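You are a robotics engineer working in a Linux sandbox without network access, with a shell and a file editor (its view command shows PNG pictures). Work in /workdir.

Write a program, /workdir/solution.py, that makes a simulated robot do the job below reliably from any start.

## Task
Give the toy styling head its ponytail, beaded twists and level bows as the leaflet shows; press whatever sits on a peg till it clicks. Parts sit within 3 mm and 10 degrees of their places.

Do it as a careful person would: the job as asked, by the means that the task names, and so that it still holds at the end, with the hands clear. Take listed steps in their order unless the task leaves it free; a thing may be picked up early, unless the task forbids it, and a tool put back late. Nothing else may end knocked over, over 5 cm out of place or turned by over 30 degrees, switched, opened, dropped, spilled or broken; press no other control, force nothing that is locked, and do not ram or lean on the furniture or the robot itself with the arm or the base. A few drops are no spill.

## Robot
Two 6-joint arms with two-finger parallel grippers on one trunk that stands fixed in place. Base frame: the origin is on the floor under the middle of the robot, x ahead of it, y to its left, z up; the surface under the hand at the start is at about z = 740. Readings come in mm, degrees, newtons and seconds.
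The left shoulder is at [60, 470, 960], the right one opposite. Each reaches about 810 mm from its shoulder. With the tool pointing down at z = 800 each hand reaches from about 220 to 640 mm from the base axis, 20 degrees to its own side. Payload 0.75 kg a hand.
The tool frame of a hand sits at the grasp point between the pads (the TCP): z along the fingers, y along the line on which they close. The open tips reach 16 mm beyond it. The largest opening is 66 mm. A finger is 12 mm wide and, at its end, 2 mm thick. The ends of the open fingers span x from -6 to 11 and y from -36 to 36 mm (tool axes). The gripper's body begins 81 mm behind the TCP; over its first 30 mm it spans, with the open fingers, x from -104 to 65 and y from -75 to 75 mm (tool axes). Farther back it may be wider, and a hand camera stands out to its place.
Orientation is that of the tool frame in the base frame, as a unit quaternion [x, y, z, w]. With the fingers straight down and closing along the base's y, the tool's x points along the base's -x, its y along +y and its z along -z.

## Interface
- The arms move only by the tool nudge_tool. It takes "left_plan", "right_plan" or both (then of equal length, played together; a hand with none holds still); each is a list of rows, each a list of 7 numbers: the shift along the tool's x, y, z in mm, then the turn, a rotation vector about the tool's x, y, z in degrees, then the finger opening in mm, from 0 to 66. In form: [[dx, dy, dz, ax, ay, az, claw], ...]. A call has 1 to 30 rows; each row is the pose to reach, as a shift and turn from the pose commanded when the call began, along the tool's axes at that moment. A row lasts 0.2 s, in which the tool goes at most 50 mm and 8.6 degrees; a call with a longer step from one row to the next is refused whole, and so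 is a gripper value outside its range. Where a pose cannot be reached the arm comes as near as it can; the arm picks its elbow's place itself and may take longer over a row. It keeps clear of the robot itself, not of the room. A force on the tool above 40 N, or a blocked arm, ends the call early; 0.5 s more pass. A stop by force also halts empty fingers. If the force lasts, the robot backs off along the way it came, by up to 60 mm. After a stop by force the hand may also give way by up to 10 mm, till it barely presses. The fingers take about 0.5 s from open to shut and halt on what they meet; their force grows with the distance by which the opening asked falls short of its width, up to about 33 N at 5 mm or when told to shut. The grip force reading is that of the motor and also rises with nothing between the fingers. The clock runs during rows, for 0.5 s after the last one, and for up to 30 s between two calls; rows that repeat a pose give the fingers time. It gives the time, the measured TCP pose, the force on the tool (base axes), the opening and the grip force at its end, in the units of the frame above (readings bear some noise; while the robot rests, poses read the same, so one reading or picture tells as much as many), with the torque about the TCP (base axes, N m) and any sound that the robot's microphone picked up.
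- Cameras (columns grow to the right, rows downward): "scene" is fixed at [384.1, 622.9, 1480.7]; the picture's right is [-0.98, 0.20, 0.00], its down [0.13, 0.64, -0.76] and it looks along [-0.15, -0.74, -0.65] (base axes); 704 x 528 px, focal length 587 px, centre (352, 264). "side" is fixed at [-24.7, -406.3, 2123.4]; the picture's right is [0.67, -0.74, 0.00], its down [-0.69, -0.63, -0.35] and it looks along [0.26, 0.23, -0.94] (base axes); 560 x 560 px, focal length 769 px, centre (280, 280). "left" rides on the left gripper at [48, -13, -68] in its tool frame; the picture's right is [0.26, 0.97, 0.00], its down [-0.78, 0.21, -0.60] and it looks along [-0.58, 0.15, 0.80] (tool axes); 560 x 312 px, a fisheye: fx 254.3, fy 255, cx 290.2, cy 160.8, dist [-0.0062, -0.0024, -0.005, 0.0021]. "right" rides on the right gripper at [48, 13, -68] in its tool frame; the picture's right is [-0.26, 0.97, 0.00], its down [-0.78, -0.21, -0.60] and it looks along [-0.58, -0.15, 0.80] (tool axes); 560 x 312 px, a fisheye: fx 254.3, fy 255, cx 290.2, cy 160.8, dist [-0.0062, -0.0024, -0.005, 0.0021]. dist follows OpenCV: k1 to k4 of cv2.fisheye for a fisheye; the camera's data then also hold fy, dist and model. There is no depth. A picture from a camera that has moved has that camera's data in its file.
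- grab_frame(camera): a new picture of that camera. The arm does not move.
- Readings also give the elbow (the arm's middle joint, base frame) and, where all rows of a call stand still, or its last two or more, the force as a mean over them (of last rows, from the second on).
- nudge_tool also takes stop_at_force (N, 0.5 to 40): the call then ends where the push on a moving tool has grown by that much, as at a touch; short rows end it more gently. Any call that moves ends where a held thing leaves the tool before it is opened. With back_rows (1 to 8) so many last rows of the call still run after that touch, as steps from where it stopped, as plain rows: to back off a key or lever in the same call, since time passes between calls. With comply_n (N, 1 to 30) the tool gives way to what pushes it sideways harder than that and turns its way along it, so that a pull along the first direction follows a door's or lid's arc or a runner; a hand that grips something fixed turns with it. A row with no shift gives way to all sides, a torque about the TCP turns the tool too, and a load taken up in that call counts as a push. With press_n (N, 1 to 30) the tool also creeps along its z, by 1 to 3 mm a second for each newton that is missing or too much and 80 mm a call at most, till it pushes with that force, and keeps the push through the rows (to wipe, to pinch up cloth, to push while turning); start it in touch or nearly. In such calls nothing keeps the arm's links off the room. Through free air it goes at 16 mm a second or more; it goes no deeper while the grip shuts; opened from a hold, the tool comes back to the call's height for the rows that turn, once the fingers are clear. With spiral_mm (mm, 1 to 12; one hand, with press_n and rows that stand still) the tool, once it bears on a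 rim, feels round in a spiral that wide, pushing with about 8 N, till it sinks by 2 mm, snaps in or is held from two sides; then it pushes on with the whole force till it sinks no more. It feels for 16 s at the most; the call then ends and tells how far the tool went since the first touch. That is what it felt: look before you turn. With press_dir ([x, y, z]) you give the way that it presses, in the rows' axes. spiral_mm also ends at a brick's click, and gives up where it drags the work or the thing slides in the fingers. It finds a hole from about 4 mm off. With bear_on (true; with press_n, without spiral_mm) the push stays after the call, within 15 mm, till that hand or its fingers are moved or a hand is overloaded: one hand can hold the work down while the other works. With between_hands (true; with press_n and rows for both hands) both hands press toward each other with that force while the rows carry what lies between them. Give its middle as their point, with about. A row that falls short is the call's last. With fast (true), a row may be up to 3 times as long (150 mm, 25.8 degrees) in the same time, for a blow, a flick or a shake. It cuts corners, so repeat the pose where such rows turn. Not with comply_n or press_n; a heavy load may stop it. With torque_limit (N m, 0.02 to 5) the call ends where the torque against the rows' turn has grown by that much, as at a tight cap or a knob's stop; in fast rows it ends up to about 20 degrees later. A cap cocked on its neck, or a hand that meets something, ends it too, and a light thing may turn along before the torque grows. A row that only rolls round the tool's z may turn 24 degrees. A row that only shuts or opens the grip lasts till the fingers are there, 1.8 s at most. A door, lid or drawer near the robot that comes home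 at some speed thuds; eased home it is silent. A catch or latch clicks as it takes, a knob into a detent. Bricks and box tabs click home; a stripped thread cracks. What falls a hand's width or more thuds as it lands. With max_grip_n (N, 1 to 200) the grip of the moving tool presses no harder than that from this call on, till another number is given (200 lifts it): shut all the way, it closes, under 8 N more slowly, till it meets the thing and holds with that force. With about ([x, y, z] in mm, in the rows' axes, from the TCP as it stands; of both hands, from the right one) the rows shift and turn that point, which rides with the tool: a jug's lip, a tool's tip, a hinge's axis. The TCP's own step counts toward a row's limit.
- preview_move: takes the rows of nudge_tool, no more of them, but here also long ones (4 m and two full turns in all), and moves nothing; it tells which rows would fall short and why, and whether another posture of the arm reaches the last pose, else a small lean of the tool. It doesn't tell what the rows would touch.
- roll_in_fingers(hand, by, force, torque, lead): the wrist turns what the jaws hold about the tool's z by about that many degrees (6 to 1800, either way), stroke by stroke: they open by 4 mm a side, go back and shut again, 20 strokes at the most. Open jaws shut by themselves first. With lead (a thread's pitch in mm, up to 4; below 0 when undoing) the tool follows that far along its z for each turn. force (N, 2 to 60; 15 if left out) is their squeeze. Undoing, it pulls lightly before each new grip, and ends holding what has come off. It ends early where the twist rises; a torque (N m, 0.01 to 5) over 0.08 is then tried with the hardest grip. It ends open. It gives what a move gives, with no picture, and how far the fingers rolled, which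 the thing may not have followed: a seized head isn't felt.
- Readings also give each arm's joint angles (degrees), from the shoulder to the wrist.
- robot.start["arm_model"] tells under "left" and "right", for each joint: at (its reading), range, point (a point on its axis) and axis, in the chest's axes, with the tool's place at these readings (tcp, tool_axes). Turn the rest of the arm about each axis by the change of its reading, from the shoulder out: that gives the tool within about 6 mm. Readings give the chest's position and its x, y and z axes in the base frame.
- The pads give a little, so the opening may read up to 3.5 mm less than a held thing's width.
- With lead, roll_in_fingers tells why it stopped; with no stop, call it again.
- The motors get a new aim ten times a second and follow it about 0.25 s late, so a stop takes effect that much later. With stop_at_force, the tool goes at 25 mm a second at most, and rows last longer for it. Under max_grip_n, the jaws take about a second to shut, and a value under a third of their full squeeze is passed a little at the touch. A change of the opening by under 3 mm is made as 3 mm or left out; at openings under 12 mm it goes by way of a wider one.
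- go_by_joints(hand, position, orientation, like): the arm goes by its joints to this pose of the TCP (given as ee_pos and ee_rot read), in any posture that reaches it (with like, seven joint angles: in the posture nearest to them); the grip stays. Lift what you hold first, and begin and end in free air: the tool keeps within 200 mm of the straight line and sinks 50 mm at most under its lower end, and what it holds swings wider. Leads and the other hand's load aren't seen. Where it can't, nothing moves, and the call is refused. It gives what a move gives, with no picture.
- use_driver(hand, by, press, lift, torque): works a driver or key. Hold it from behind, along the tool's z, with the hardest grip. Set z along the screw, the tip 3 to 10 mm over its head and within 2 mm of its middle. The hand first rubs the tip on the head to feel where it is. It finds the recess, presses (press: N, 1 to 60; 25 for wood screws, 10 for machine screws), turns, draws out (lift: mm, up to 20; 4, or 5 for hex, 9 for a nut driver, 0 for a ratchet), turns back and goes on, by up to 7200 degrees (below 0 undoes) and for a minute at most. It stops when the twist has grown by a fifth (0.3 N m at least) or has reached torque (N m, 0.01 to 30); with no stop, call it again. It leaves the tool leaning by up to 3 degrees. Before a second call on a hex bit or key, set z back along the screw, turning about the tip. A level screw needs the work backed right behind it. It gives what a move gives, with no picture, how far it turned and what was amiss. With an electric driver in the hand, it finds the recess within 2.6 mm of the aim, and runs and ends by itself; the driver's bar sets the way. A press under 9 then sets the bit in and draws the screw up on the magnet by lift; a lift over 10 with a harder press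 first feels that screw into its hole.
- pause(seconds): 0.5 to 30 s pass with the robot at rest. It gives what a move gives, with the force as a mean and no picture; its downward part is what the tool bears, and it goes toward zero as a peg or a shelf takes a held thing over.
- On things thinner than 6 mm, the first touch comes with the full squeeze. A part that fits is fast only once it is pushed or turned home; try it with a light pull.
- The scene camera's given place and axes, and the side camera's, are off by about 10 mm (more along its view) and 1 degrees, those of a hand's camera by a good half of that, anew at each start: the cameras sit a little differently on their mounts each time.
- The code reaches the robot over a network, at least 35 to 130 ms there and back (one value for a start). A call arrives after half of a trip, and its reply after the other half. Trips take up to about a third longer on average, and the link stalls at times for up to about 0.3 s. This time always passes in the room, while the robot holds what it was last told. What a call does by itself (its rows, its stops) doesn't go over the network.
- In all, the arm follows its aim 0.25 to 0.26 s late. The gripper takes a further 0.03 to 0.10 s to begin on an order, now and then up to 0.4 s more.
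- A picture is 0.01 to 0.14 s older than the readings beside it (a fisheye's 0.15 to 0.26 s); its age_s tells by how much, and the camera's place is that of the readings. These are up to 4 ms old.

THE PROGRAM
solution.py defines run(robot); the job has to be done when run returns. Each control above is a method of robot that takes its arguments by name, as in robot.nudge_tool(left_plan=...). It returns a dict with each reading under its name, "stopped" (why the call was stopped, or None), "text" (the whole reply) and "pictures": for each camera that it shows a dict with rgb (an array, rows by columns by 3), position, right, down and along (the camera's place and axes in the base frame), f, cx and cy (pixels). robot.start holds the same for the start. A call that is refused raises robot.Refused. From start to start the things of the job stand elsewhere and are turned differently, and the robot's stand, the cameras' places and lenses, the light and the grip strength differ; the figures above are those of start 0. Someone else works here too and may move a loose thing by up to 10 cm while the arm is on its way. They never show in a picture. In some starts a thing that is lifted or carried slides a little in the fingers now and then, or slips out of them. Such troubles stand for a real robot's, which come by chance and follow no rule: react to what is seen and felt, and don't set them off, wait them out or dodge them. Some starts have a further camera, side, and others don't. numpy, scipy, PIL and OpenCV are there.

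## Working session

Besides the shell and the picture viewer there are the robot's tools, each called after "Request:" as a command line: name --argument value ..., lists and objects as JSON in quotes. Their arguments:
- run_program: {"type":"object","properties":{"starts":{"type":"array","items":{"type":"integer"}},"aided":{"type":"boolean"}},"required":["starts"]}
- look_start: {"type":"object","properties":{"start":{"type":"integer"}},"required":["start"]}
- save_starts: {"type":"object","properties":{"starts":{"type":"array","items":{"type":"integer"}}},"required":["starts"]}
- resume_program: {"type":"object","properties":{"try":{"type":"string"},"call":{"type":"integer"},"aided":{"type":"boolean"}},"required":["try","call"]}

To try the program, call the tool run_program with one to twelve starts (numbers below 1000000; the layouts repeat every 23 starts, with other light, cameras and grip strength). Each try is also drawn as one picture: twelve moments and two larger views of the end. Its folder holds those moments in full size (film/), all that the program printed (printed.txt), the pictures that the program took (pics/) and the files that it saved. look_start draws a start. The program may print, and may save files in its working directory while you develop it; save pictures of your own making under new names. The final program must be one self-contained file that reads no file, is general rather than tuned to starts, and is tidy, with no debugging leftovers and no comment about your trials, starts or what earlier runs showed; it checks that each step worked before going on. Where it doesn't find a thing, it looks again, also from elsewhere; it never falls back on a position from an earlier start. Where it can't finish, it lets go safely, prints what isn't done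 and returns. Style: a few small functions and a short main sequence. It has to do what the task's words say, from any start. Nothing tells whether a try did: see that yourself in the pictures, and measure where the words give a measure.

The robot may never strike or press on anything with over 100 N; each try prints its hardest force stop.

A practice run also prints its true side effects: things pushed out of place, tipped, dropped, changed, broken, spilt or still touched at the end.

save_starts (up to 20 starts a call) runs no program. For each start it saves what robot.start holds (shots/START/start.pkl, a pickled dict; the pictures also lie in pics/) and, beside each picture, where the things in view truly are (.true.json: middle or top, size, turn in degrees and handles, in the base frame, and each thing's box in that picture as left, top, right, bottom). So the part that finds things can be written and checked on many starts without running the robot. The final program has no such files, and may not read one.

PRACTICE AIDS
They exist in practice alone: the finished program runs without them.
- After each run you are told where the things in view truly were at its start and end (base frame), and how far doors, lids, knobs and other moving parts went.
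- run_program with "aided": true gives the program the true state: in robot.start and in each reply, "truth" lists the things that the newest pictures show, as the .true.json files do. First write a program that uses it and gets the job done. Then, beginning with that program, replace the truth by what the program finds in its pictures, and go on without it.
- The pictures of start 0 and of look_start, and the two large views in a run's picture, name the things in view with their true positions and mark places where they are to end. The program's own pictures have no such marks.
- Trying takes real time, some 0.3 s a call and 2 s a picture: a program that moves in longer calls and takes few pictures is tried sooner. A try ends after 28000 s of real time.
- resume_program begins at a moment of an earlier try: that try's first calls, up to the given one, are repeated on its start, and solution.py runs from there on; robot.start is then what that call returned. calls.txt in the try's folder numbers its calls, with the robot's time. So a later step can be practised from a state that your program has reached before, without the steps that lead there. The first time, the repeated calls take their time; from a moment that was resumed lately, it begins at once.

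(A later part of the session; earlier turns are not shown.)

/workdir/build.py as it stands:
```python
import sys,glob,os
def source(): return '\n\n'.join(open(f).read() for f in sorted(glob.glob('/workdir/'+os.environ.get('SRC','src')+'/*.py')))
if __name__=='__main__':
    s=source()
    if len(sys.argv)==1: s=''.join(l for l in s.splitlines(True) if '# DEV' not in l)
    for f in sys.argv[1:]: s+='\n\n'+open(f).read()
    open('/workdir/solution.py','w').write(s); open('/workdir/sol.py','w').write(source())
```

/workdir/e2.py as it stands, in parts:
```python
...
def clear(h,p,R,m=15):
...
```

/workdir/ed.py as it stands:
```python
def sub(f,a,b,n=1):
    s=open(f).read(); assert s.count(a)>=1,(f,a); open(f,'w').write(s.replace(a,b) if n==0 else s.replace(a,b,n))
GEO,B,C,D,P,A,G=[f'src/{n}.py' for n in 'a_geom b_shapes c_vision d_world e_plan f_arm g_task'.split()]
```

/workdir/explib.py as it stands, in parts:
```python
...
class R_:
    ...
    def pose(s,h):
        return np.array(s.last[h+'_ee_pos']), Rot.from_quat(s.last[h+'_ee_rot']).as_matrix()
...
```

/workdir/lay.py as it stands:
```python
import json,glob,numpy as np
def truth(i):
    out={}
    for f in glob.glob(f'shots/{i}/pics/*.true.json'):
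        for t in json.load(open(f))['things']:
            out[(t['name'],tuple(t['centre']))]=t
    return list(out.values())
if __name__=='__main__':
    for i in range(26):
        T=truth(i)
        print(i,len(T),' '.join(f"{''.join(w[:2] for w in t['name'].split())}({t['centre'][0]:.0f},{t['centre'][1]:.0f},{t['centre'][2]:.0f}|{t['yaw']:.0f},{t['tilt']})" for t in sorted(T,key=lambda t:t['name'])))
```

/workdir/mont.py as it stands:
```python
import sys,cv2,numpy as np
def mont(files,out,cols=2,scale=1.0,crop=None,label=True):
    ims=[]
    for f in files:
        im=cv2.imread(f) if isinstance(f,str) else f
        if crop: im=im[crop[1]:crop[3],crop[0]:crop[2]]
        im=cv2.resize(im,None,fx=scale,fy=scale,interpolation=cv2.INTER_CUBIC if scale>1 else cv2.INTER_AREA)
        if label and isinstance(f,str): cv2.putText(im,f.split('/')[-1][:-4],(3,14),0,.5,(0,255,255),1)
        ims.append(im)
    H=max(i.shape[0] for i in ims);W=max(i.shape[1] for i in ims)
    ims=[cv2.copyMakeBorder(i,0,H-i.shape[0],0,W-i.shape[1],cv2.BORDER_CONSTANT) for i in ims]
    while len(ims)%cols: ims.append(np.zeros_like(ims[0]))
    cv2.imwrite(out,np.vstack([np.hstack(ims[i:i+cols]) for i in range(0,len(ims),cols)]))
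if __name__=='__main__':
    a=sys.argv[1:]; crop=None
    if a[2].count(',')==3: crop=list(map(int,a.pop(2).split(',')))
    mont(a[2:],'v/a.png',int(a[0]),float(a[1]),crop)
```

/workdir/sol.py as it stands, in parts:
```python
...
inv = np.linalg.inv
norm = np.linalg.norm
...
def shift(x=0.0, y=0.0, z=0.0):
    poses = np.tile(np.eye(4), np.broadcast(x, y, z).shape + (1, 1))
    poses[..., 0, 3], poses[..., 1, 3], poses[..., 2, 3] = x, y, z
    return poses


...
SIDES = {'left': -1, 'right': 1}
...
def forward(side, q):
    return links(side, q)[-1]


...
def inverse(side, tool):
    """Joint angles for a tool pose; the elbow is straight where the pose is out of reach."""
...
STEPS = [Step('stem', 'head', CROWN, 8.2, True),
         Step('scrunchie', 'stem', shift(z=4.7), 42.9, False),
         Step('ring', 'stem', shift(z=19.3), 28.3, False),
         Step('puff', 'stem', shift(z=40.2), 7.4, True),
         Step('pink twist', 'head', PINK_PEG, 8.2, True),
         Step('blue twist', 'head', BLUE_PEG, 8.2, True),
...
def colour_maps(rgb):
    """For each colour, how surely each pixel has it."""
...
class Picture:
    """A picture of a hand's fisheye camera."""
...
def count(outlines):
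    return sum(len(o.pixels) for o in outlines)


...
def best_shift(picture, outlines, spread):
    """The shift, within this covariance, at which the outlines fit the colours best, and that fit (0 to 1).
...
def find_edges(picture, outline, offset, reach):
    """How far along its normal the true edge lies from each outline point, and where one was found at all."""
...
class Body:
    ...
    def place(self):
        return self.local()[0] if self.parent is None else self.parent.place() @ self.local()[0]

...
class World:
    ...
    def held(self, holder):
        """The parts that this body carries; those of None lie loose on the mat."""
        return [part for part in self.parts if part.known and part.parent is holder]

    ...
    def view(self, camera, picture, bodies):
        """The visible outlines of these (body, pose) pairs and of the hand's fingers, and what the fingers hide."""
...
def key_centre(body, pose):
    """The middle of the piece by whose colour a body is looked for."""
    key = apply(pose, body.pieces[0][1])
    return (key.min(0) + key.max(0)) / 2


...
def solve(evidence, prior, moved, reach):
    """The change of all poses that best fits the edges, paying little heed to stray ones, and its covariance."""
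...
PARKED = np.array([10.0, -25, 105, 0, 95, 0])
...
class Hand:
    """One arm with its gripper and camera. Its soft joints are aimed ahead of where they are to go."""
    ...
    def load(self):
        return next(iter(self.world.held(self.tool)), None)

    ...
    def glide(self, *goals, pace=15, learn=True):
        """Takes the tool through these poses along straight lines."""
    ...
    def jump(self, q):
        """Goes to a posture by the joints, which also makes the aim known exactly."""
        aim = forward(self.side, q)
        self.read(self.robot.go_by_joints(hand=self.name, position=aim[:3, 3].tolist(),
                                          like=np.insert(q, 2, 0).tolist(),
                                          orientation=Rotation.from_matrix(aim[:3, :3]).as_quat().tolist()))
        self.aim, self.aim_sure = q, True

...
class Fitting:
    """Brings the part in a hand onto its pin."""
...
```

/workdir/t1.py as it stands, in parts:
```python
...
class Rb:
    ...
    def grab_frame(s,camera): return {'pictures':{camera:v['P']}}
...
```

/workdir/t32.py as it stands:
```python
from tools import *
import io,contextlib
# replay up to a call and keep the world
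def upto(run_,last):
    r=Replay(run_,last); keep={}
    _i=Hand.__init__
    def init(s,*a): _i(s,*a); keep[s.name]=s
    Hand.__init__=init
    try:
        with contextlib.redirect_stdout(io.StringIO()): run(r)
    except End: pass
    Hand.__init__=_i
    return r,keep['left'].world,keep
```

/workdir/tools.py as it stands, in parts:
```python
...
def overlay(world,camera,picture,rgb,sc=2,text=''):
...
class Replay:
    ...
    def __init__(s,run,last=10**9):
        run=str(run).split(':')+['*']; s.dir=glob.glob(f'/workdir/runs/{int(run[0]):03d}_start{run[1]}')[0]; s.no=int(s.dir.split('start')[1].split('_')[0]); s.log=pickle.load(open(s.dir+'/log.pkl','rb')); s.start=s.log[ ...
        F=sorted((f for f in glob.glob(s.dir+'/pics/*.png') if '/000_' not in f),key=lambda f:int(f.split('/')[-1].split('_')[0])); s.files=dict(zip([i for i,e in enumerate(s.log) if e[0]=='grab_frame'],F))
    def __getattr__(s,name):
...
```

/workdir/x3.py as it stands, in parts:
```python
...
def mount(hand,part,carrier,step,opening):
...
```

```bash
cd /workdir && cat > x_peek.py <<'E'
def run(robot):
    s = robot.start
    print({k: v for k, v in s.items() if k.startswith('right_') and 'elbow' not in k}, s.get('stopped'))
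    r = robot.grab_frame(camera='right')
    print([(t['name'], t.get('centre'), {k: v for k, v in t.items() if k not in ('name', 'centre', 'box')}) for t in r.get('truth', []) if 'scrunchie' in t['name'] or 'stem' in t['name']])
E
cp x_peek.py solution.py
```

```text
(no output)
```

Request:
resume_program --try "033_start896074" --call 63 --aided true

```text
start 896074: the program ran to its end; ended at 110 s after 1 calls; force stops 0; side effects: sty scrunchie is still touched; picture: runs/035_start896074/film.png
truly, at the start (base frame, mm): pink toy scrunchie middle [359.0, -239.0, 747.0], turned -165.0 degrees; yellow ponytail ring middle [296.0, 87.0, 746.0], turned 143.0 degrees; white hair bead middle [301.0, 15.0, 748.0], turned -169.0 degrees; purple hair bead middle [312.0, -68.0, 748.0], turned -11.0 degrees; white hair bead middle [254.0, -54.0, 748.0], turned 27.0 degrees; purple hair bead middle [533.0, -103.0, 748.0], turned 93.0 degrees; ponytail stem middle [507.0, -160.0, 751.0], turned -132.0 degrees; curly hair puff middle [456.0, -286.0, 763.0], turned 19.0 degrees; pink banded hair twist middle [502.0, 112.0, 750.0], turned 99.0 degrees; pink ball bobble middle [467.0, 194.0, 751.0], turned -88.0 degrees; blue banded hair twist middle [394.0, -160.0, 750.0], turned -40.0 degrees; blue ball bobble middle [406.0, 70.0, 751.0], turned 120.0 degrees; green toy bow middle [612.0, 82.0, 748.0], turned -2.0 degrees; green toy bow middle [299.0, -179.0, 748.0], turned -68.0 degrees
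truly, at the end (base frame, mm): pink toy scrunchie middle [360.0, -240.0, 748.0], turned -165.0 degrees; yellow ponytail ring middle [296.0, 87.0, 746.0], turned 143.0 degrees; white hair bead middle [301.0, 15.0, 748.0], turned -169.0 degrees; purple hair bead middle [312.0, -68.0, 748.0], turned -11.0 degrees; white hair bead middle [254.0, -54.0, 748.0], turned 27.0 degrees; purple hair bead middle [533.0, -103.0, 748.0], turned 93.0 degrees; ponytail stem middle [428.0, -51.0, 928.0], turned 90.0 degrees; curly hair puff middle [456.0, -286.0, 763.0], turned 19.0 degrees; pink banded hair twist middle [502.0, 112.0, 750.0], turned 99.0 degrees; pink ball bobble middle [467.0, 194.0, 751.0], turned -88.0 degrees; blue banded hair twist middle [394.0, -160.0, 750.0], turned -40.0 degrees; blue ball bobble middle [406.0, 70.0, 751.0], turned 120.0 degrees; green toy bow middle [612.0, 82.0, 748.0], turned -2.0 degrees; green toy bow middle [299.0, -179.0, 748.0], turned -68.0 degrees; leaflet middle [666.0, -172.0, 873.0], turned -93.0 degrees; floral chest drawer middle [398.0, 547.0, 780.0], turned -87.0 degrees
{'right_ee_pos': [370.0, -245.4, 760.1], 'right_ee_rot': [-0.147, 0.953, -0.06, -0.257], 'right_contact_force': [7.6, 4.4, 0.1], 'right_mean force': [8.98, 6.14, -1.65], 'right_ft_torque': [0.05, -0.15, 0.0], 'right_finger_gap': 41.9, 'right_grip_force': 33.1, 'right_joint angles': [33.0, 45.3, 0.0, 85.6, 5.8, 79.2, 12.9]} None
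[('pink toy scrunchie', [360.0, -240.0, 748.0], {'size': [45.0, 43.0, 15.0], 'yaw': -165.0, 'tilt': 0, 'foot_top_z': [740.0, 755.0]}), ('ponytail stem', [428.0, -51.0, 928.0], {'size': [27.0, 26.0, 48.0], 'yaw': 90.0, 'tilt': 0, 'foot_top_z': [904.0, 953.0]})]
```

Request:
resume_program --try "033_start896074" --call 78 --aided true

```text
start 896074: the program ran to its end; ended at 131 s after 1 calls; force stops 0; side effects: sty scrunchie is still touched; picture: runs/036_start896074/film.png
truly, at the start (base frame, mm): pink toy scrunchie middle [359.0, -239.0, 747.0], turned -165.0 degrees; yellow ponytail ring middle [296.0, 87.0, 746.0], turned 143.0 degrees; white hair bead middle [301.0, 15.0, 748.0], turned -169.0 degrees; purple hair bead middle [312.0, -68.0, 748.0], turned -11.0 degrees; white hair bead middle [254.0, -54.0, 748.0], turned 27.0 degrees; purple hair bead middle [533.0, -103.0, 748.0], turned 93.0 degrees; ponytail stem middle [507.0, -160.0, 751.0], turned -132.0 degrees; curly hair puff middle [456.0, -286.0, 763.0], turned 19.0 degrees; pink banded hair twist middle [502.0, 112.0, 750.0], turned 99.0 degrees; pink ball bobble middle [467.0, 194.0, 751.0], turned -88.0 degrees; blue banded hair twist middle [394.0, -160.0, 750.0], turned -40.0 degrees; blue ball bobble middle [406.0, 70.0, 751.0], turned 120.0 degrees; green toy bow middle [612.0, 82.0, 748.0], turned -2.0 degrees; green toy bow middle [299.0, -179.0, 748.0], turned -68.0 degrees
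truly, at the end (base frame, mm): pink toy scrunchie middle [427.0, -51.0, 916.0], turned 16.0 degrees; yellow ponytail ring middle [296.0, 87.0, 746.0], turned 143.0 degrees; white hair bead middle [301.0, 15.0, 748.0], turned -169.0 degrees; purple hair bead middle [312.0, -68.0, 748.0], turned -11.0 degrees; white hair bead middle [254.0, -54.0, 748.0], turned 27.0 degrees; purple hair bead middle [533.0, -103.0, 748.0], turned 93.0 degrees; ponytail stem middle [428.0, -51.0, 928.0], turned 90.0 degrees; curly hair puff middle [456.0, -286.0, 763.0], turned 19.0 degrees; pink banded hair twist middle [502.0, 112.0, 750.0], turned 99.0 degrees; pink ball bobble middle [467.0, 194.0, 751.0], turned -88.0 degrees; blue banded hair twist middle [394.0, -160.0, 750.0], turned -40.0 degrees; blue ball bobble middle [406.0, 70.0, 751.0], turned 120.0 degrees; green toy bow middle [612.0, 82.0, 748.0], turned -2.0 degrees; green toy bow middle [299.0, -179.0, 748.0], turned -68.0 degrees; leaflet middle [666.0, -172.0, 873.0], turned -93.0 degrees; floral chest drawer middle [398.0, 547.0, 780.0], turned -87.0 degrees
{'right_ee_pos': [427.9, -58.6, 923.5], 'right_ee_rot': [0.958, 0.149, 0.246, 0.002], 'right_contact_force': [1.4, 1.4, 4.2], 'right_ft_torque': [-0.2, 0.15, -0.12], 'right_finger_gap': 41.9, 'right_grip_force': 33.1, 'right_joint angles': [55.4, 29.0, 0.0, 79.4, -25.6, 54.1, -130.3]} None
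[('pink toy scrunchie', [427.0, -51.0, 916.0], {'size': [45.0, 43.0, 15.0], 'yaw': 16.0, 'tilt': 0, 'foot_top_z': [909.0, 924.0]}), ('ponytail stem', [428.0, -51.0, 928.0], {'size': [27.0, 26.0, 48.0], 'yaw': 90.0, 'tilt': 0, 'foot_top_z': [904.0, 953.0]})]
```

```bash
cd /workdir && python3 build.py && cat runs/033_start896074/pics/085_right.json; cat > pseudo.py <<'E'
from tools import *
import json
def cam_pose(p): return np.r_[np.c_[p['right'],p['down'],p['along'],p['position']],[[0,0,0,1]]]
def ee(rep,n):
    T=shift(*rep[n+'_ee_pos']); T[:3,:3]=Rotation.from_quat(rep[n+'_ee_rot']).as_matrix(); return T
class Pseudo:
    class Refused(Exception): pass
    def __init__(s,dir_,twin,last):
        L=pickle.load(open(twin+'/log.pkl','rb')); s.start=L[0][2]; s.n=0; s.last=last
        s.mount={n:inv(ee(s.start,n))@cam_pose(s.start['pictures'][n]) for n in SIDES}
        s.F=sorted((f for f in glob.glob(dir_+'/pics/*.png') if '/000_' not in f),key=lambda f:int(f.split('/')[-1].split('_')[0])); s.width=19
    def reply(s,name,opening):
        f=s.F[s.n]; q=PARKED
        if name in f.split('/')[-1]:
            T=cam_pose(json.load(open(f[:-3]+'json')))@inv(s.mount[name]); T[:3,:3]=Rotation.from_matrix(T[:3,:3]).as_matrix(); q=inverse(SIDES[name],T)
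        T=forward(SIDES[name],q)
        return {name+'_joint angles':np.insert(q,2,0),name+'_ee_pos':T[:3,3],name+'_ee_rot':Rotation.from_matrix(T[:3,:3]).as_quat(),name+'_finger_gap':opening or s.width,name+'_contact_force':[0,0,0],'text':s.text(),'stopped':None}
    def text(s): return ''
    def nudge_tool(s,**kw):
        (k,v),=kw.items(); return s.reply(k[:-5],v[-1][-1])
    def go_by_joints(s,hand,**kw): return s.reply(hand,66)
    def grab_frame(s,camera):
        f=s.F[s.n]; s.n+=1; s.no=int(f.split('/')[-1].split('_')[0])
        if s.no>s.last: raise End
        assert camera in f.split('/')[-1],f
        s.rgb=cv2.imread(f)[...,::-1].copy(); return {'pictures':{camera:dict(json.load(open(f[:-3]+'json')),rgb=s.rgb)}}
E
cat > t53.py <<'E'
from pseudo import *
r=Pseudo('runs/033_start896074','runs/034_start896074',154)
r.text=lambda: 'snap' if getattr(r,'no',0)==49 else ''
Fitting.lower=lambda s,spread: s.part.name=='stem'
Fitting.press_home=lambda s: True
Hand.settle=lambda s,g,t: s.glide(g) or True
_l=Hand.look; ims=[]
def look(s,*a):
    _l(s,*a); w=s.world; sc=w.parts[1]
    if r.no>=68: r.width=41.9
    print(r.no,'off',s.joints.offsets.round(2),'head',w.head.pose[:3,3].round(1),w.head.fit and round(w.head.fit,2),'cam',s.camera.pose[:3,3].round(1),'stem',w.parts[0].pose[:3,3].round(1),'scr',sc.pose[:3,3].round(1),sc.fit and round(sc.fit,2),'rel',(inv(w.parts[0].place()@STEPS[1].seat)@sc.place())[:3,3].round(1) if sc.parent else '','read z',forward(s.side,s.q)[2,3].round(1))
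    if r.no>=72: ims.append(overlay(w,s.camera,Picture(dict(json.load(open(r.F[r.n-1][:-3]+'json')),rgb=r.rgb)),r.rgb,2,str(r.no))[:500,300:860])
Hand.look=look
try: run(r)
except End: pass
mont(ims[:6],'v/a.png',3,1)
E
python3 t53.py; sed -n 1,14p runs/034_start896074/notes.txt | cut -c1-250
```

```text
{"position": [441.5, -59.6, 1074.7], "right": [0.0637, -0.997, -0.0443], "down": [-0.9862, -0.0696, 0.15], "along": [-0.1526, 0.0341, -0.9877], "f": 254.3, "cx": 290.2, "cy": 160.8, "fy": 255.0, "dist": [-0.0062, -0.0024, -0.005, 0.0021], "model": "fisheye", "age_s": 0.236}5 off [ 0.39 -0.06 -0.16 -1.63  0.87  0.4 ] head [425.  -46.5 740.8] 0.79 cam [ 50.7  -8.8 -76. ] stem [0. 0. 0.] scr [0. 0. 0.] None rel  read z 1060.5
7 off [ 0.32 -0.03 -0.11 -1.78  1.02 -0.11] head [424.8 -45.9 740.8] 0.79 cam [ 51.   -9.2 -76.8] stem [0. 0. 0.] scr [ 353.5 -232.5  740. ] 1.0 rel  read z 1053.9
11 off [ 0.36 -0.63  0.92 -1.43  0.02 -0.36] head [425.3 -46.7 740.8] 0.88 cam [ 50.6  -9.3 -75.6] stem [0. 0. 0.] scr [ 355.9 -234.7  740. ] 1.0 rel  read z 1035.8
14 off [ 0.39 -0.38  0.56 -1.46 -0.01 -0.21] head [426.6 -48.5 740.9] 1.0 cam [ 50.5  -9.3 -75.6] stem [0. 0. 0.] scr [ 357.5 -236.9  740. ] None rel  read z 993.1
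17 off [ 0.39 -0.12  0.17 -1.43 -0.   -0.25] head [427.7 -50.2 740.9] 1.0 cam [ 50.5  -9.2 -75.6] stem [0. 0. 0.] scr [ 358.5 -238.8  740. ] None rel  read z 982.8
19 off [ 0.41 -0.08  0.1  -1.46  0.05 -0.22] head [428.  -50.3 740.9] 0.72 cam [ 50.6  -9.1 -75.6] stem [0. 0. 0.] scr [ 358.7 -238.9  740. ] None rel  read z 1022.6
23 off [-0.04 -0.92  0.14  2.37 -2.85  1.88] head [431.8 -47.8 741. ] 0.82 cam [ 43.    8.3 -71.9] stem [ 530.5 -173.9  753. ] scr [ 363.9 -237.5  740. ] None rel  read z 1060.5
easel [ 142. -114.] missing []
stem right 1.2 tilt 90  # 7
26 off [-0.18 -0.67  0.25  2.72 -3.17  0.99] head [434.2 -46.5 741. ] None cam [ 43.3   9.2 -72.2] stem [ 533.7 -171.6  753. ] scr [ 367.3 -236.1  740. ] 1.0 rel  read z 792.7
28 off [-0.15 -0.19 -0.41  2.55 -2.93  0.99] head [435.9 -45.2 741. ] None cam [ 43.2   9.1 -72.6] stem [ 535.7 -170.   753. ] scr [ 369.6 -234.8  740. ] None rel  read z 778.9
34 off [-0.12 -0.09 -0.54  2.49 -2.87  1.04] head [436.1 -45.  741. ] None cam [ 43.3   9.  -72.7] stem [ 536.  -169.8  753. ] scr [ 370.  -234.6  740. ] None rel  read z 757.7
38 off [-0.11 -0.07 -0.58  2.48 -2.86  1.07] head [436.2 -44.9 741. ] None cam [ 43.3   9.  -72.7] stem [-13.9  -0.   54.7] scr [ 370.  -234.6  740. ] 1.0 rel  read z 798.6
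   at [-0.1  1.4 -0.3] fit 0.79 gap -0.4 held 0.17 [0. 0. 0.] [ 0. -0. -0.]
42 off [-0.15 -0.28 -0.26  2.62 -2.91  0.95] head [435.9 -45.2 740.9] 0.59 cam [ 43.5   9.  -72.7] stem [-13.9  -0.   54.7] scr [ 369.4 -234.8  740. ] None rel  read z 932.7
45 off [-0.21 -0.15 -0.44  2.63 -2.7   0.82] head [436.3 -45.1 740.9] 0.52 cam [ 43.7   8.9 -73. ] stem [-13.9  -0.   54.7] scr [ 370. -235.  740.] None rel  read z 932.0
47 off [-0.21 -0.16 -0.45  2.63 -2.69  0.81] head [436.3 -45.2 740.9] 1.0 cam [ 43.7   8.9 -73. ] stem [-13.9  -0.   54.7] scr [ 370. -235.  740.] None rel  read z 957.3
   fit 0.29 1.00 lined 44.4,-10.1,18.9 tool [18.6 -1.2 45.6]
49 off [-0.2  -0.15 -0.47  2.61 -2.78  0.77] head [436.6 -44.7 740.9] 0.74 cam [ 43.6   9.2 -73. ] stem [  0.4   0.  163.2] scr [ 370.3 -234.6  740. ] None rel  read z 945.7
   left 0.41 0.70 [-0.   0.   0.  -1.6  0.4  0. ]
easel [ 142. -114.] missing []
stem right 1.2 tilt 90  # 18
stem: the part is no longer where it was
stem right 1.4 tilt 90  # 22
   at [0.3 0.1 0.3] fit 0.80 gap -0.9 held 0.78 [-0.4  0.4  0.5] [-0.  1.  0.]
   fit 0.57 0.00 lined 0.6,1.1,11.2 (0.7,-0.1,6.4 p0.7,-1.3,0.4 down 0.9,-0.4,0.1 20N(23) 1.1,-1.2,-0.8 tool [-1.2  0.9  0.8]
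   left 0.78 0.81 [-0.  -0.  -0.2 -0.1 -0.5  0. ]
scrunchie right 0.4 tilt 28  # 54
   at [-0.1 -1.   0.7] fit 1.00 gap -3.1 held 1.00 [-0.6 -0.3  0. ] [-0. -1.  0.]
   fit 1.00 0.00 lined -0.6,0.1,45.6 down 0.1,0.5,0.6 tool [ 0.6  0.7 -0.1]
   left 0.97 0.94 [-0.4 -0.2  0.1  0.   0.   0. ]
ring left 1.4 tilt 36  # 81
   at [-0.4  0.4  0.1] fit 1.00 gap -0.6 held 1.00 [0.2 0.1 0.4] [-0.  0.  0.]
   fit 1.00 0.00 lined -0.3,-0.2,30.2 down -0.5,-0.3,2.1 tool [ 1.6 -0.2 -1.4]Traceback (most recent call last):
  File "/workdir/t53.py", line 14, in <module>
    try: run(r)
         ~~~^^^
  File "sol.py", line 1583, in run
    do_step(world, hands, steps[0])
    ~~~~~~~^^^^^^^^^^^^^^^^^^^^^^^^
  File "sol.py", line 1553, in do_step
    return check_seated(world, hands, part)
  File "sol.py", line 1534, in check_seated
    if not search(world, hands, lambda: (part.fit or 0) > SEEN):
           ~~~~~~^^^^^^^^^^^^^^^^^^^^^^^^^^^^^^^^^^^^^^^^^^^^^^
  File "sol.py", line 1301, in search
    hands[name].look()
    ~~~~~~~~~~~~~~~~^^
  File "/workdir/t53.py", line 9, in look
    _l(s,*a); w=s.world; sc=w.parts[1]
    ~~^^^^^^
  File "sol.py", line 1238, in look
    world, picture = self.world, Picture(self.robot.grab_frame(camera=self.name)['pictures'][self.name])
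                                         ~~~~~~~~~~~~~~~~~~~~~^^^^^^^^^^^^^^^^^^
  File "/workdir/pseudo.py", line 25, in grab_frame
    assert camera in f.split('/')[-1],f
           ^^^^^^^^^^^^^^^^^^^^^^^^^^
AssertionError: runs/033_start896074/pics/068_right.png
```

```bash
cd /workdir && python3 - <<'E'
from ed import *
sub('pseudo.py',"def reply(s,name,opening):\n        f=s.F[s.n]","def reply(s,name,opening,still=False):\n        f=s.F[s.n-still]")
sub('pseudo.py',"s.reply(k[:-5],v[-1][-1])","s.reply(k[:-5],v[-1][-1],not np.any(np.array(v)[:,:6]))")
E
python3 t53.py 2>&1 | tail -22 | cut -c1-230
```

```text
42 off [-0.16 -0.33 -0.17  2.65 -3.01  0.92] head [435.9 -45.2 740.9] 0.82 cam [ 43.5   9.2 -72.5] stem [-13.6  -0.8  10. ] scr [ 369.4 -234.9  740. ] None rel  read z 932.7
45 off [-0.21 -0.17 -0.43  2.65 -2.74  0.8 ] head [436.4 -45.1 740.9] 0.79 cam [ 43.6   9.1 -72.8] stem [-13.4  -0.7   9.9] scr [ 370.2 -235.   740. ] None rel  read z 932.0
47 off [-0.22 -0.16 -0.44  2.64 -2.72  0.8 ] head [436.4 -45.1 740.9] 1.0 cam [ 43.6   9.  -72.8] stem [-13.3  -0.7   9.9] scr [ 370.2 -235.   740. ] None rel  read z 957.3
49 off [-0.2  -0.16 -0.45  2.61 -2.81  0.76] head [436.6 -44.7 740.9] 1.0 cam [ 43.5   9.3 -72.9] stem [-13.4  -0.7   9.9] scr [ 370.5 -234.7  740. ] None rel  read z 945.7
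   fit 0.63 1.00 lined -45.1,11.2,-0.5 tool [ -0.5   0.8 -46.5]
68 off [-0.21 -0.14 -0.42  2.54 -2.78  0.68] head [436.6 -44.9 740.9] 0.55 cam [ 43.6   9.4 -73.3] stem [  0.4   0.  163.1] scr [ 370.5 -235.   740. ] None rel  read z 926.0
   left 0.77 0.85 [-0.   0.  -0.1 -0.1  0.1  0. ]
scrunchie right 0.4 tilt 28  # 16
72 off [-0.2  -0.14 -0.39  2.52 -2.79  0.76] head [436.4 -44.8 740.8] None cam [ 43.7   9.2 -73.4] stem [  0.4   0.  163.1] scr [ 370.2 -234.7  740. ] 1.0 rel  read z 796.8
74 off [-0.21 -0.15 -0.36  2.53 -2.79  0.8 ] head [436.3 -44.9 740.8] None cam [ 43.7   9.1 -73.5] stem [  0.4  -0.  163. ] scr [ 370.  -234.6  740. ] 1.0 rel  read z 778.5
78 off [-0.21 -0.14 -0.38  2.53 -2.8   0.79] head [436.4 -44.8 740.8] None cam [ 43.7   9.2 -73.5] stem [  0.4  -0.  163. ] scr [ 370.2 -234.5  740. ] 1.0 rel  read z 760.2
81 off [-0.21 -0.15 -0.36  2.54 -2.79  0.81] head [436.3 -44.9 740.8] None cam [ 43.8   9.1 -73.6] stem [  0.4  -0.  163. ] scr [-2.8 -0.1 18.9] 0.94 rel [ -48.5 -184.  -129.3] read z 799.5
   at [ 0.6  0.2 -0.3] fit 1.00 gap -3.1 held 0.94 [-0.6 -0.3  0. ] [-0. -0. -0.]
85 off [-0.23 -0.13 -0.37  2.5  -2.79  0.8 ] head [436.2 -45.  740.8] 0.93 cam [ 43.8   9.1 -73.8] stem [  0.4  -0.  163.1] scr [-2.8 -0.  19.2] 0.86 rel [-0.5  0.6 69.9] read z 992.3
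87 off [-0.23 -0.13 -0.37  2.5  -2.78  0.81] head [436.2 -45.  740.8] 0.92 cam [ 43.9   9.  -73.9] stem [  0.4  -0.  163.1] scr [-2.9 -0.  19.5] 0.93 rel [-0.   0.2 52.6] read z 975.3
   fit 0.93 0.00 lined -1.0,0.5,71.2
146 off [-0.24 -0.13 -0.37  2.5  -2.77  0.82] head [436.2 -45.  740.8] 0.89 cam [ 43.9   9.  -73.9] stem [  0.4  -0.  163.1] scr [-3.  -0.  19.6] 0.94 rel [ 1.  -0.8 71. ] read z 993.9
148 off [-0.24 -0.13 -0.36  2.49 -2.77  0.81] head [436.1 -45.1 740.8] 0.95 cam [ 43.9   9.  -74. ] stem [  0.4   0.  163.1] scr [-3.1 -0.  19.8] 0.7 rel [-18.3 -47.1  93.4] read z 1016.7
150 off [-0.24 -0.13 -0.36  2.48 -2.75  0.82] head [436.1 -45.1 740.8] 0.93 cam [ 44.   9. -74.] stem [  0.4  -0.  163.2] scr [-3.1 -0.  20. ] 0.7 rel [-40.   31.8  95.6] read z 1019.8
152 off [-0.25 -0.12 -0.38  2.48 -2.75  0.82] head [436.1 -45.1 740.8] 0.89 cam [ 44.    9.  -74.1] stem [  0.4  -0.  163.2] scr [-3.2 -0.  20.1] 0.86 rel [ 2.  -1.7 65.7] read z 989.6
154 off [-0.25 -0.1  -0.42  2.48 -2.75  0.79] head [436.2 -45.  740.8] 0.95 cam [ 44.    9.  -74.1] stem [  0.4  -0.  163.2] scr [-3.3 -0.  20.3] 0.95 rel [-0.4 -1.2 51.1] read z 974.6
   fit 0.95 0.00 lined 0.3,0.8,66.7
```

View /workdir/v/a.png

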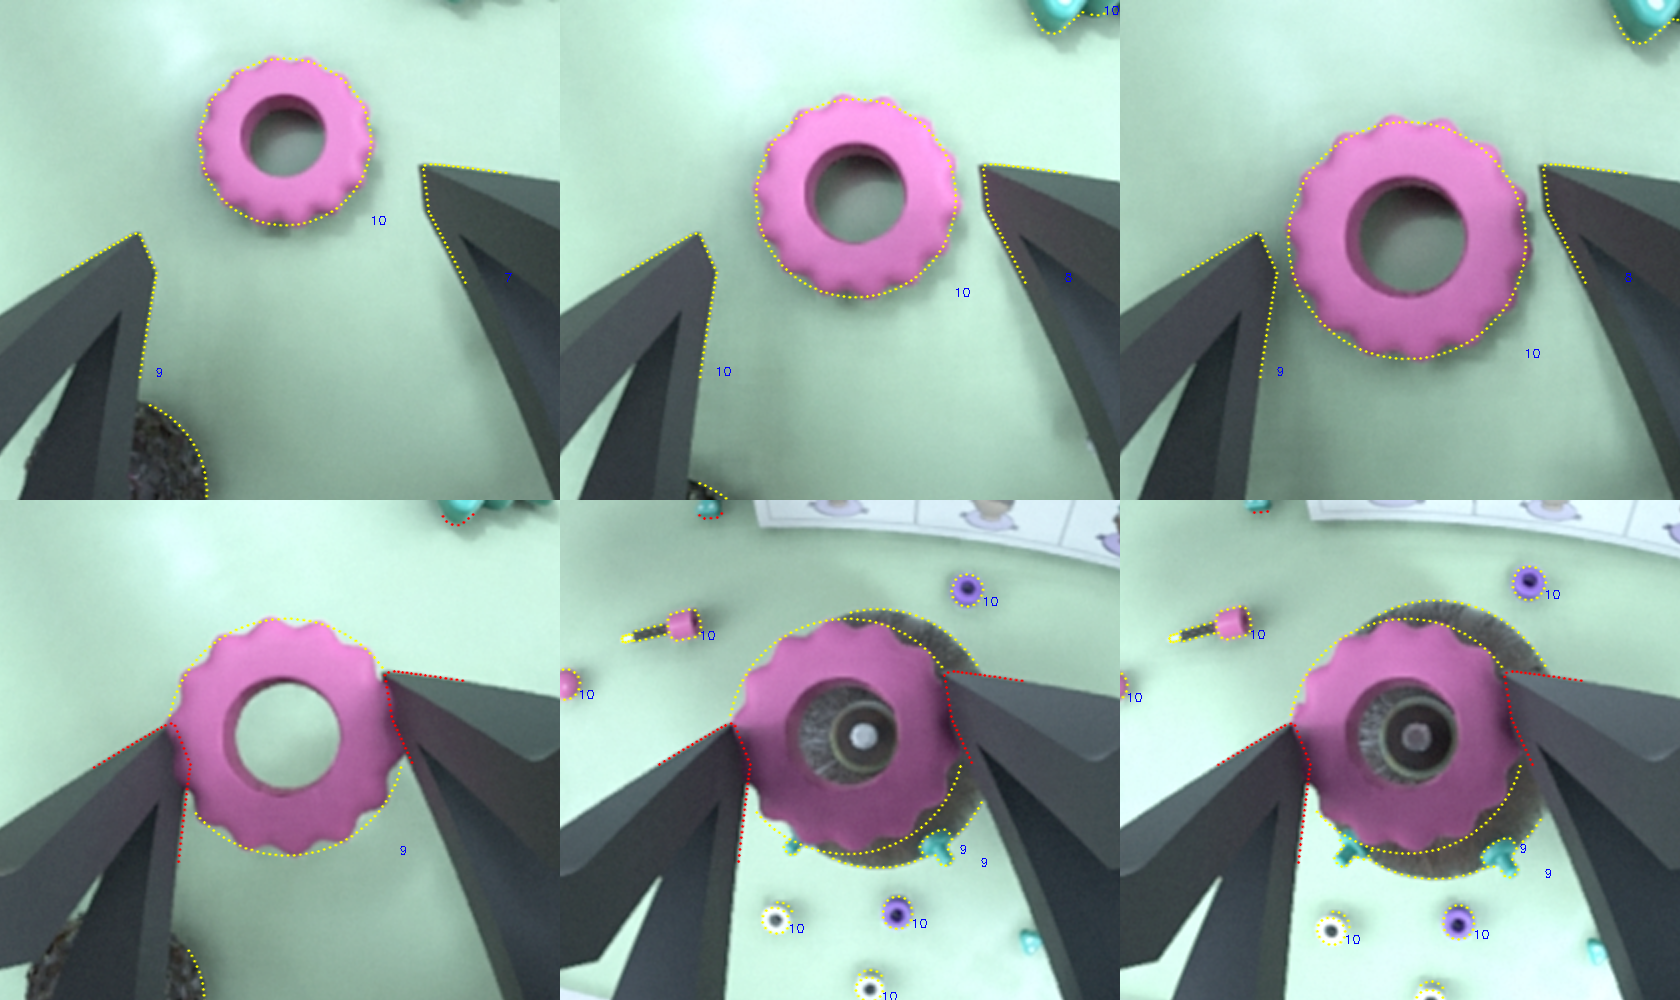

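```bash
cd /workdir && ls runs/036_start896074/pics runs/035_start896074/pics | grep png | tr '\n' ' '; cat > t54.py <<'E'
from tools import *
r=Replay('34:896074'); F=[f'runs/033_start896074/pics/{n}_right.png' for n in ('078','081','085','146','154')]+[r.files[k] for k in sorted(r.files) if 60<=k<=72]+sorted(glob.glob('runs/036_start896074/pics/*right.png'))[-1:]
ims=[]
for f in F:
    rgb=cv2.imread(f)[...,::-1].copy(); m=(colour_maps(rgb)['pink']>.5).astype(np.uint8)
    cs,h=cv2.findContours(m,cv2.RETR_CCOMP,cv2.CHAIN_APPROX_NONE); cs=sorted(cs,key=cv2.contourArea)[::-1]
    print(f.split('runs/')[1],[np.round(np.r_[cv2.fitEllipse(c)[0],cv2.fitEllipse(c)[1]],1) for c in cs[:2]])
    im=cv2.resize((255*(rgb[40:200,210:380,::-1]/255.)**.6).astype(np.uint8),None,fx=2,fy=2); cv2.putText(im,f.split('runs/')[1][:3]+' '+f.split('/')[-1][:3],(3,16),0,.6,(0,0,255),2); ims.append(im)
mont(ims,'v/a.png',5,1)
E
python3 t54.py
```

```text
081_right.png 100_right.png 033_start896074/pics/078_right.png [array([294.2, 118.6, 117.9, 118.1]), array([295.4, 118.9,  53.6,  54.4])]
033_start896074/pics/081_right.png [array([292.3, 117.6, 113.5, 113.7]), array([293.2, 117.4,  54. ,  55.2])]
033_start896074/pics/085_right.png [array([293.2, 116.8, 107.1, 112.9]), array([293.2, 117.2,  50.3,  50.5])]
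033_start896074/pics/146_right.png [array([293.3, 117.3, 107.8, 113.2]), array([293.5, 117.6,  50.4,  50.5])]
033_start896074/pics/154_right.png [array([293. , 117.3, 107.2, 112.1]), array([293.9, 117.8,  49.8,  49.8])]
034_start896074/pics/075_right.png [array([295.4, 117.4, 118.5, 119.2]), array([296.8, 117.7,  53.8,  54.8])]
034_start896074/pics/079_right.png [array([291.8, 118.2, 117.6, 118.9]), array([292.6, 118.1,  55.9,  56.8])]
034_start896074/pics/082_right.png [array([291.5, 117.9, 118.4, 119.1]), array([292.5, 117.8,  52.5,  53.1])]
034_start896074/pics/084_right.png [array([291.6, 117.6, 118. , 121.5]), array([292.5, 117.9,  52.8,  53.6])]
036_start896074/pics/100_right.png [array([286.4, 116.5, 115.7, 132.1]), array([283. , 117. ,  72.7,  75.5])]
```

View /workdir/v/a.png

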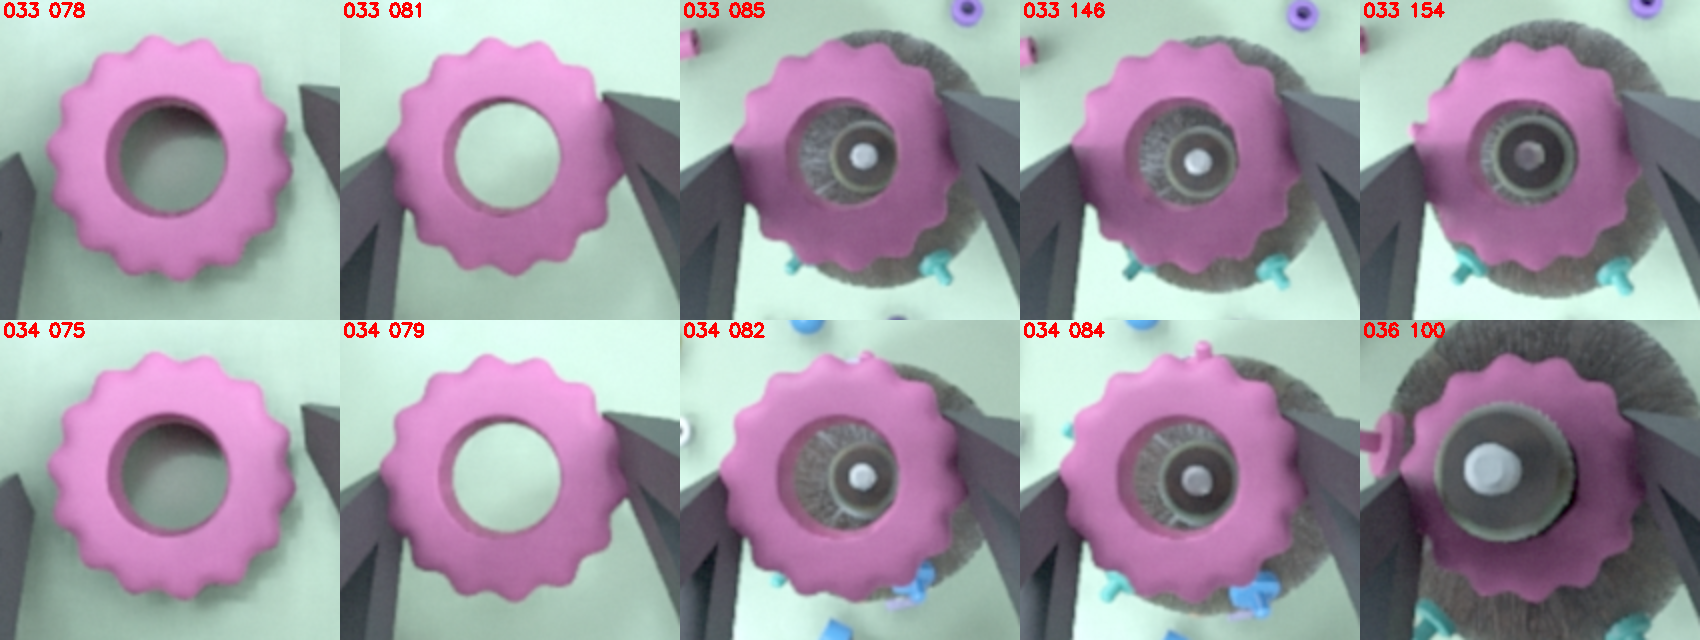

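```bash
cd /workdir && nproc && cat > t55.py <<'E'
from t32 import *
# apparent shift (x, y px) and swelling of the held part, against its pose as the fingers closed
out=[]; cur={}; _l=Hand.look
def measure(s,part,pose_in_cam):
    r=s.robot; pic=Picture(dict(r.log[r.n][2]['pictures'][s.name],rgb=r.rgb))
    O=[o for o in s.world.view(s.camera,pic,[(part,s.camera.place()@pose_in_cam)])[0].get(part,[]) if o.colour!='lit']
    if count(O)<12: return None
    off,fit=best_shift(pic,O,9*np.eye(2)); M=[];N=[]
    for o in O:
        m,f=find_edges(pic,o,off,5); M.append(m[f]); N.append(o.normals[f])
    M=np.concatenate(M); N=np.concatenate(N)
    if len(M)<12: return None
    A=np.c_[N,np.ones(len(M))]; w=np.ones(len(M))
    for _ in range(4): x=np.linalg.solve(A.T@(A*w[:,None])+.01*np.eye(3),A.T@(w*M)); w=1/(1+((M-A@x)/1.5)**2)
    sd=np.sqrt(inv(A.T@(A*w[:,None])+.01*np.eye(3))[2,2])
    d=norm(key_centre(part,pose_in_cam)); rad=part.shape.holds[0].width/2*254/d
    return r.n,x[0]*d/254,x[1]*d/254,-x[2]/rad*d,sd/rad*d,fit
def look(s,*a):
    if s.load:
        if cur.get('part') is not s.load or cur.get('free'):
            cur.update(part=s.load,free=False,pose=inv(s.camera.pose)@s.load.pose); out.append((s.load.name,[cur.get('at',{}).get(s.load)]))
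        out[-1][1].append(measure(s,s.load,cur['pose']))
    _l(s,*a)
    if not s.load:
        cur['free']=True; cur['at']={p:measure(s,p,inv(s.camera.place())@p.place()) for p in s.world.held(None) if norm((p.pose-s.tool.place())[:3,3])<35}
Hand.look=look
for run_ in sys.argv[1:]:
    out.clear(); cur.clear()
    try: upto(run_,10**6)
    except Exception as e: print(run_,'ERR',repr(e))
    pickle.dump(out,open('v/slide_'+run_.replace(':','_')+'.pkl','wb'))
E
L(){ ls -d runs/0$1_* | sed "s/.*start/$1:/"; }
(for n in 32 31 22; do SRC=src_0$n python3 t55.py $(L $n); done) > v/s1.txt 2>&1 &
(for n in 30 23; do SRC=src_0$n python3 t55.py $(L $n); done; SRC=src_033 python3 t55.py $(L 34)) > v/s2.txt 2>&1 &
wait; cat v/s1.txt v/s2.txt | tail
```

```text
2
30:1020 ERR KeyError('left')
30:1025 ERR KeyError('left')
30:1071 ERR KeyError('left')
30:168402 ERR KeyError('left')
23:26 ERR NameError("name 'key_centre' is not defined")
23:49 ERR NameError("name 'key_centre' is not defined")
23:68 ERR NameError("name 'key_centre' is not defined")
23:72 ERR KeyError('right')
34:700995 ERR KeyError('left')
34:896074 ERR KeyError('right')
```

```bash
cd /workdir && cat > t56.py <<'E'
import glob,pickle,numpy as np,collections
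D=collections.defaultdict(list)
for f in sorted(glob.glob('v/slide_*.pkl')):
    out=pickle.load(open(f,'rb')); n=0
    for name,seq in out:
        S=np.array([s for s in seq if s and s[4]<2.5 and s[5]>.5])
        if len(S)<2 or 'twist' in name or name=='stem': continue
        n+=1; d=S[1:,1:4]-S[0,1:4]; D[name]+=list(d[:,2])
        if abs(d[:,2]).max()>3 and 'white' not in name: print('   ',name,int(S[0,0]),' '.join(f'{z:.1f}' for z in d[:,2]),'| xy',d[-1,:2].round(1))
    print(f[8:-4],n,end='; ')
print()
for k,v in D.items(): print(k,len(v),np.percentile(v,[2,16,50,84,98]).round(1))
E
python3 t56.py
```

```text
22_26 0; 22_46 0; 22_49 0; 22_51 0; 22_52 0; 22_60 0; 22_64 0; 22_72 0; 23_26 0; 23_49 0; 23_68 0; 23_72 0; 30_1006 0; 30_1008 0; 30_1010 0; 30_1012 0; 30_1020 0; 30_1025 0; 30_1071 0; 30_168402 0; 31_1001 0; 31_1012 0; 31_1018 0; 31_1038 0; 31_1040 0; 31_1056 0; 31_1076 0; 31_948991 0; 32_1001 0; 32_468309 0; 32_478244 0; 32_580733 0; 32_70316 0; 32_775507 0; 32_781163 0; 32_824968 0; 32_961677 0; 32_970958 0; 34_700995 0; 34_896074 0; 
```

```bash
cd /workdir && head -20 v/s1.txt; python3 -c "
import pickle; print(pickle.load(open('v/slide_32_824968.pkl','rb'))[:3])"; grep -n "cur\b\|out\b" t32.py tools.py lay.py | head
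```

```text
32:1001 ERR KeyError('left')
32:468309 ERR KeyError('left')
32:478244 ERR KeyError('left')
32:580733 ERR KeyError('left')
32:70316 ERR KeyError('left')
32:775507 ERR KeyError('left')
32:781163 ERR KeyError('right')
32:824968 ERR KeyError('left')
32:961677 ERR KeyError('left')
32:970958 ERR KeyError('left')
31:1001 ERR KeyError('left')
31:1012 ERR KeyError('right')
31:1018 ERR KeyError('left')
31:1038 ERR KeyError('right')
31:1040 ERR KeyError('left')
31:1056 ERR KeyError('right')
31:1076 ERR KeyError('right')
31:948991 ERR KeyError('right')
22:26 ERR NameError("name 'key_centre' is not defined")
22:46 ERR NameError("name 'key_centre' is not defined")
[('stem', [(28, np.float64(-0.013888991498749174), np.float64(-0.13892607186688088), np.float64(-2.834515954379536), np.float64(0.4377029055236011), np.float32(0.902712))])]
t32.py:10:        with contextlib.redirect_stdout(io.StringIO()): run(r)
tools.py:23:    T=tparts(i); out=[]
tools.py:25:        if not p.known: out.append(p.name+':?'); continue
tools.py:30:        out.append(s)
tools.py:31:    return ' '.join(out)
lay.py:3:    out={}
lay.py:6:            out[(t['name'],tuple(t['centre']))]=t
lay.py:7:    return list(out.values())
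```

```bash
cd /workdir && python3 - <<'E'
from ed import *
sub('t55.py',"""        out[-1][1].append(measure(s,s.load,cur['pose']))
    _l(s,*a)
""","""    _l(s,*a)
    if s.load: out[-1][1].append(measure(s,s.load,cur['pose']))
""")
E
rm v/slide_*; L(){ ls -d runs/0$1_* | sed "s/.*start/$1:/"; }
(SRC=src_032 python3 t55.py $(L 32); SRC=src_033 python3 t55.py $(L 34) ) > v/s1.txt 2>&1 &
(for n in 31 30; do SRC=src_0$n timeout 280 python3 t55.py $(L $n); done) > v/s2.txt 2>&1 &
sleep 565; cat v/s1.txt v/s2.txt | tail; python3 t56.py
```

```text
    purple bead 315 -2.7 -4.9 -5.5 | xy [-0.3  0.2]
    pink bobble 344 0.3 -4.1 -4.1 | xy [-0.  -0.2]
    blue bobble 400 -1.4 -3.1 -3.3 -4.2 -4.4 -3.2 -4.4 -4.2 | xy [-0.5 -0.4]
30_1006 11; 30_1008 10; 30_1010 9; 30_1012 0;     ring 93 -2.2 -3.6 -3.7 | xy [-0.4 -0.9]
    pink bobble 353 -0.5 -3.3 -3.4 | xy [-0.3 -0.1]
30_1020 9; 31_1001 11;     purple bead 320 -3.2 -4.4 -4.5 | xy [-0.2 -0.8]
31_1012 9; 32_1001 11; 32_468309 9;     blue bobble 526 0.5 -2.5 -3.3 | xy [-0.1 -0.2]
32_478244 9; 32_580733 9;     purple bead 393 -1.1 -3.7 -3.3 | xy [-0.2  0. ]
32_70316 9;     purple bead 311 -0.8 -3.7 -3.8 | xy [ 0.1 -0.6]
    pink bobble 366 1.5 -3.0 -3.1 | xy [0.  0.2]
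32_775507 9; 
scrunchie 36 [-1.  -0.6 -0.3  0.3  1.4]
ring 36 [-3.6 -0.8 -0.3  0.2  0.6]
puff 36 [-1.  -0.6 -0.3  0.   0.2]
purple bead 72 [-4.7 -2.8 -1.6 -0.3  1.6]
pink bobble 36 [-4.1 -2.9 -2.4 -0.1  1.3]
blue bobble 47 [-4.4 -2.9 -1.4  0.9  2.1]
bow 80 [-2.3 -1.6 -0.2  0.7  1.2]
```

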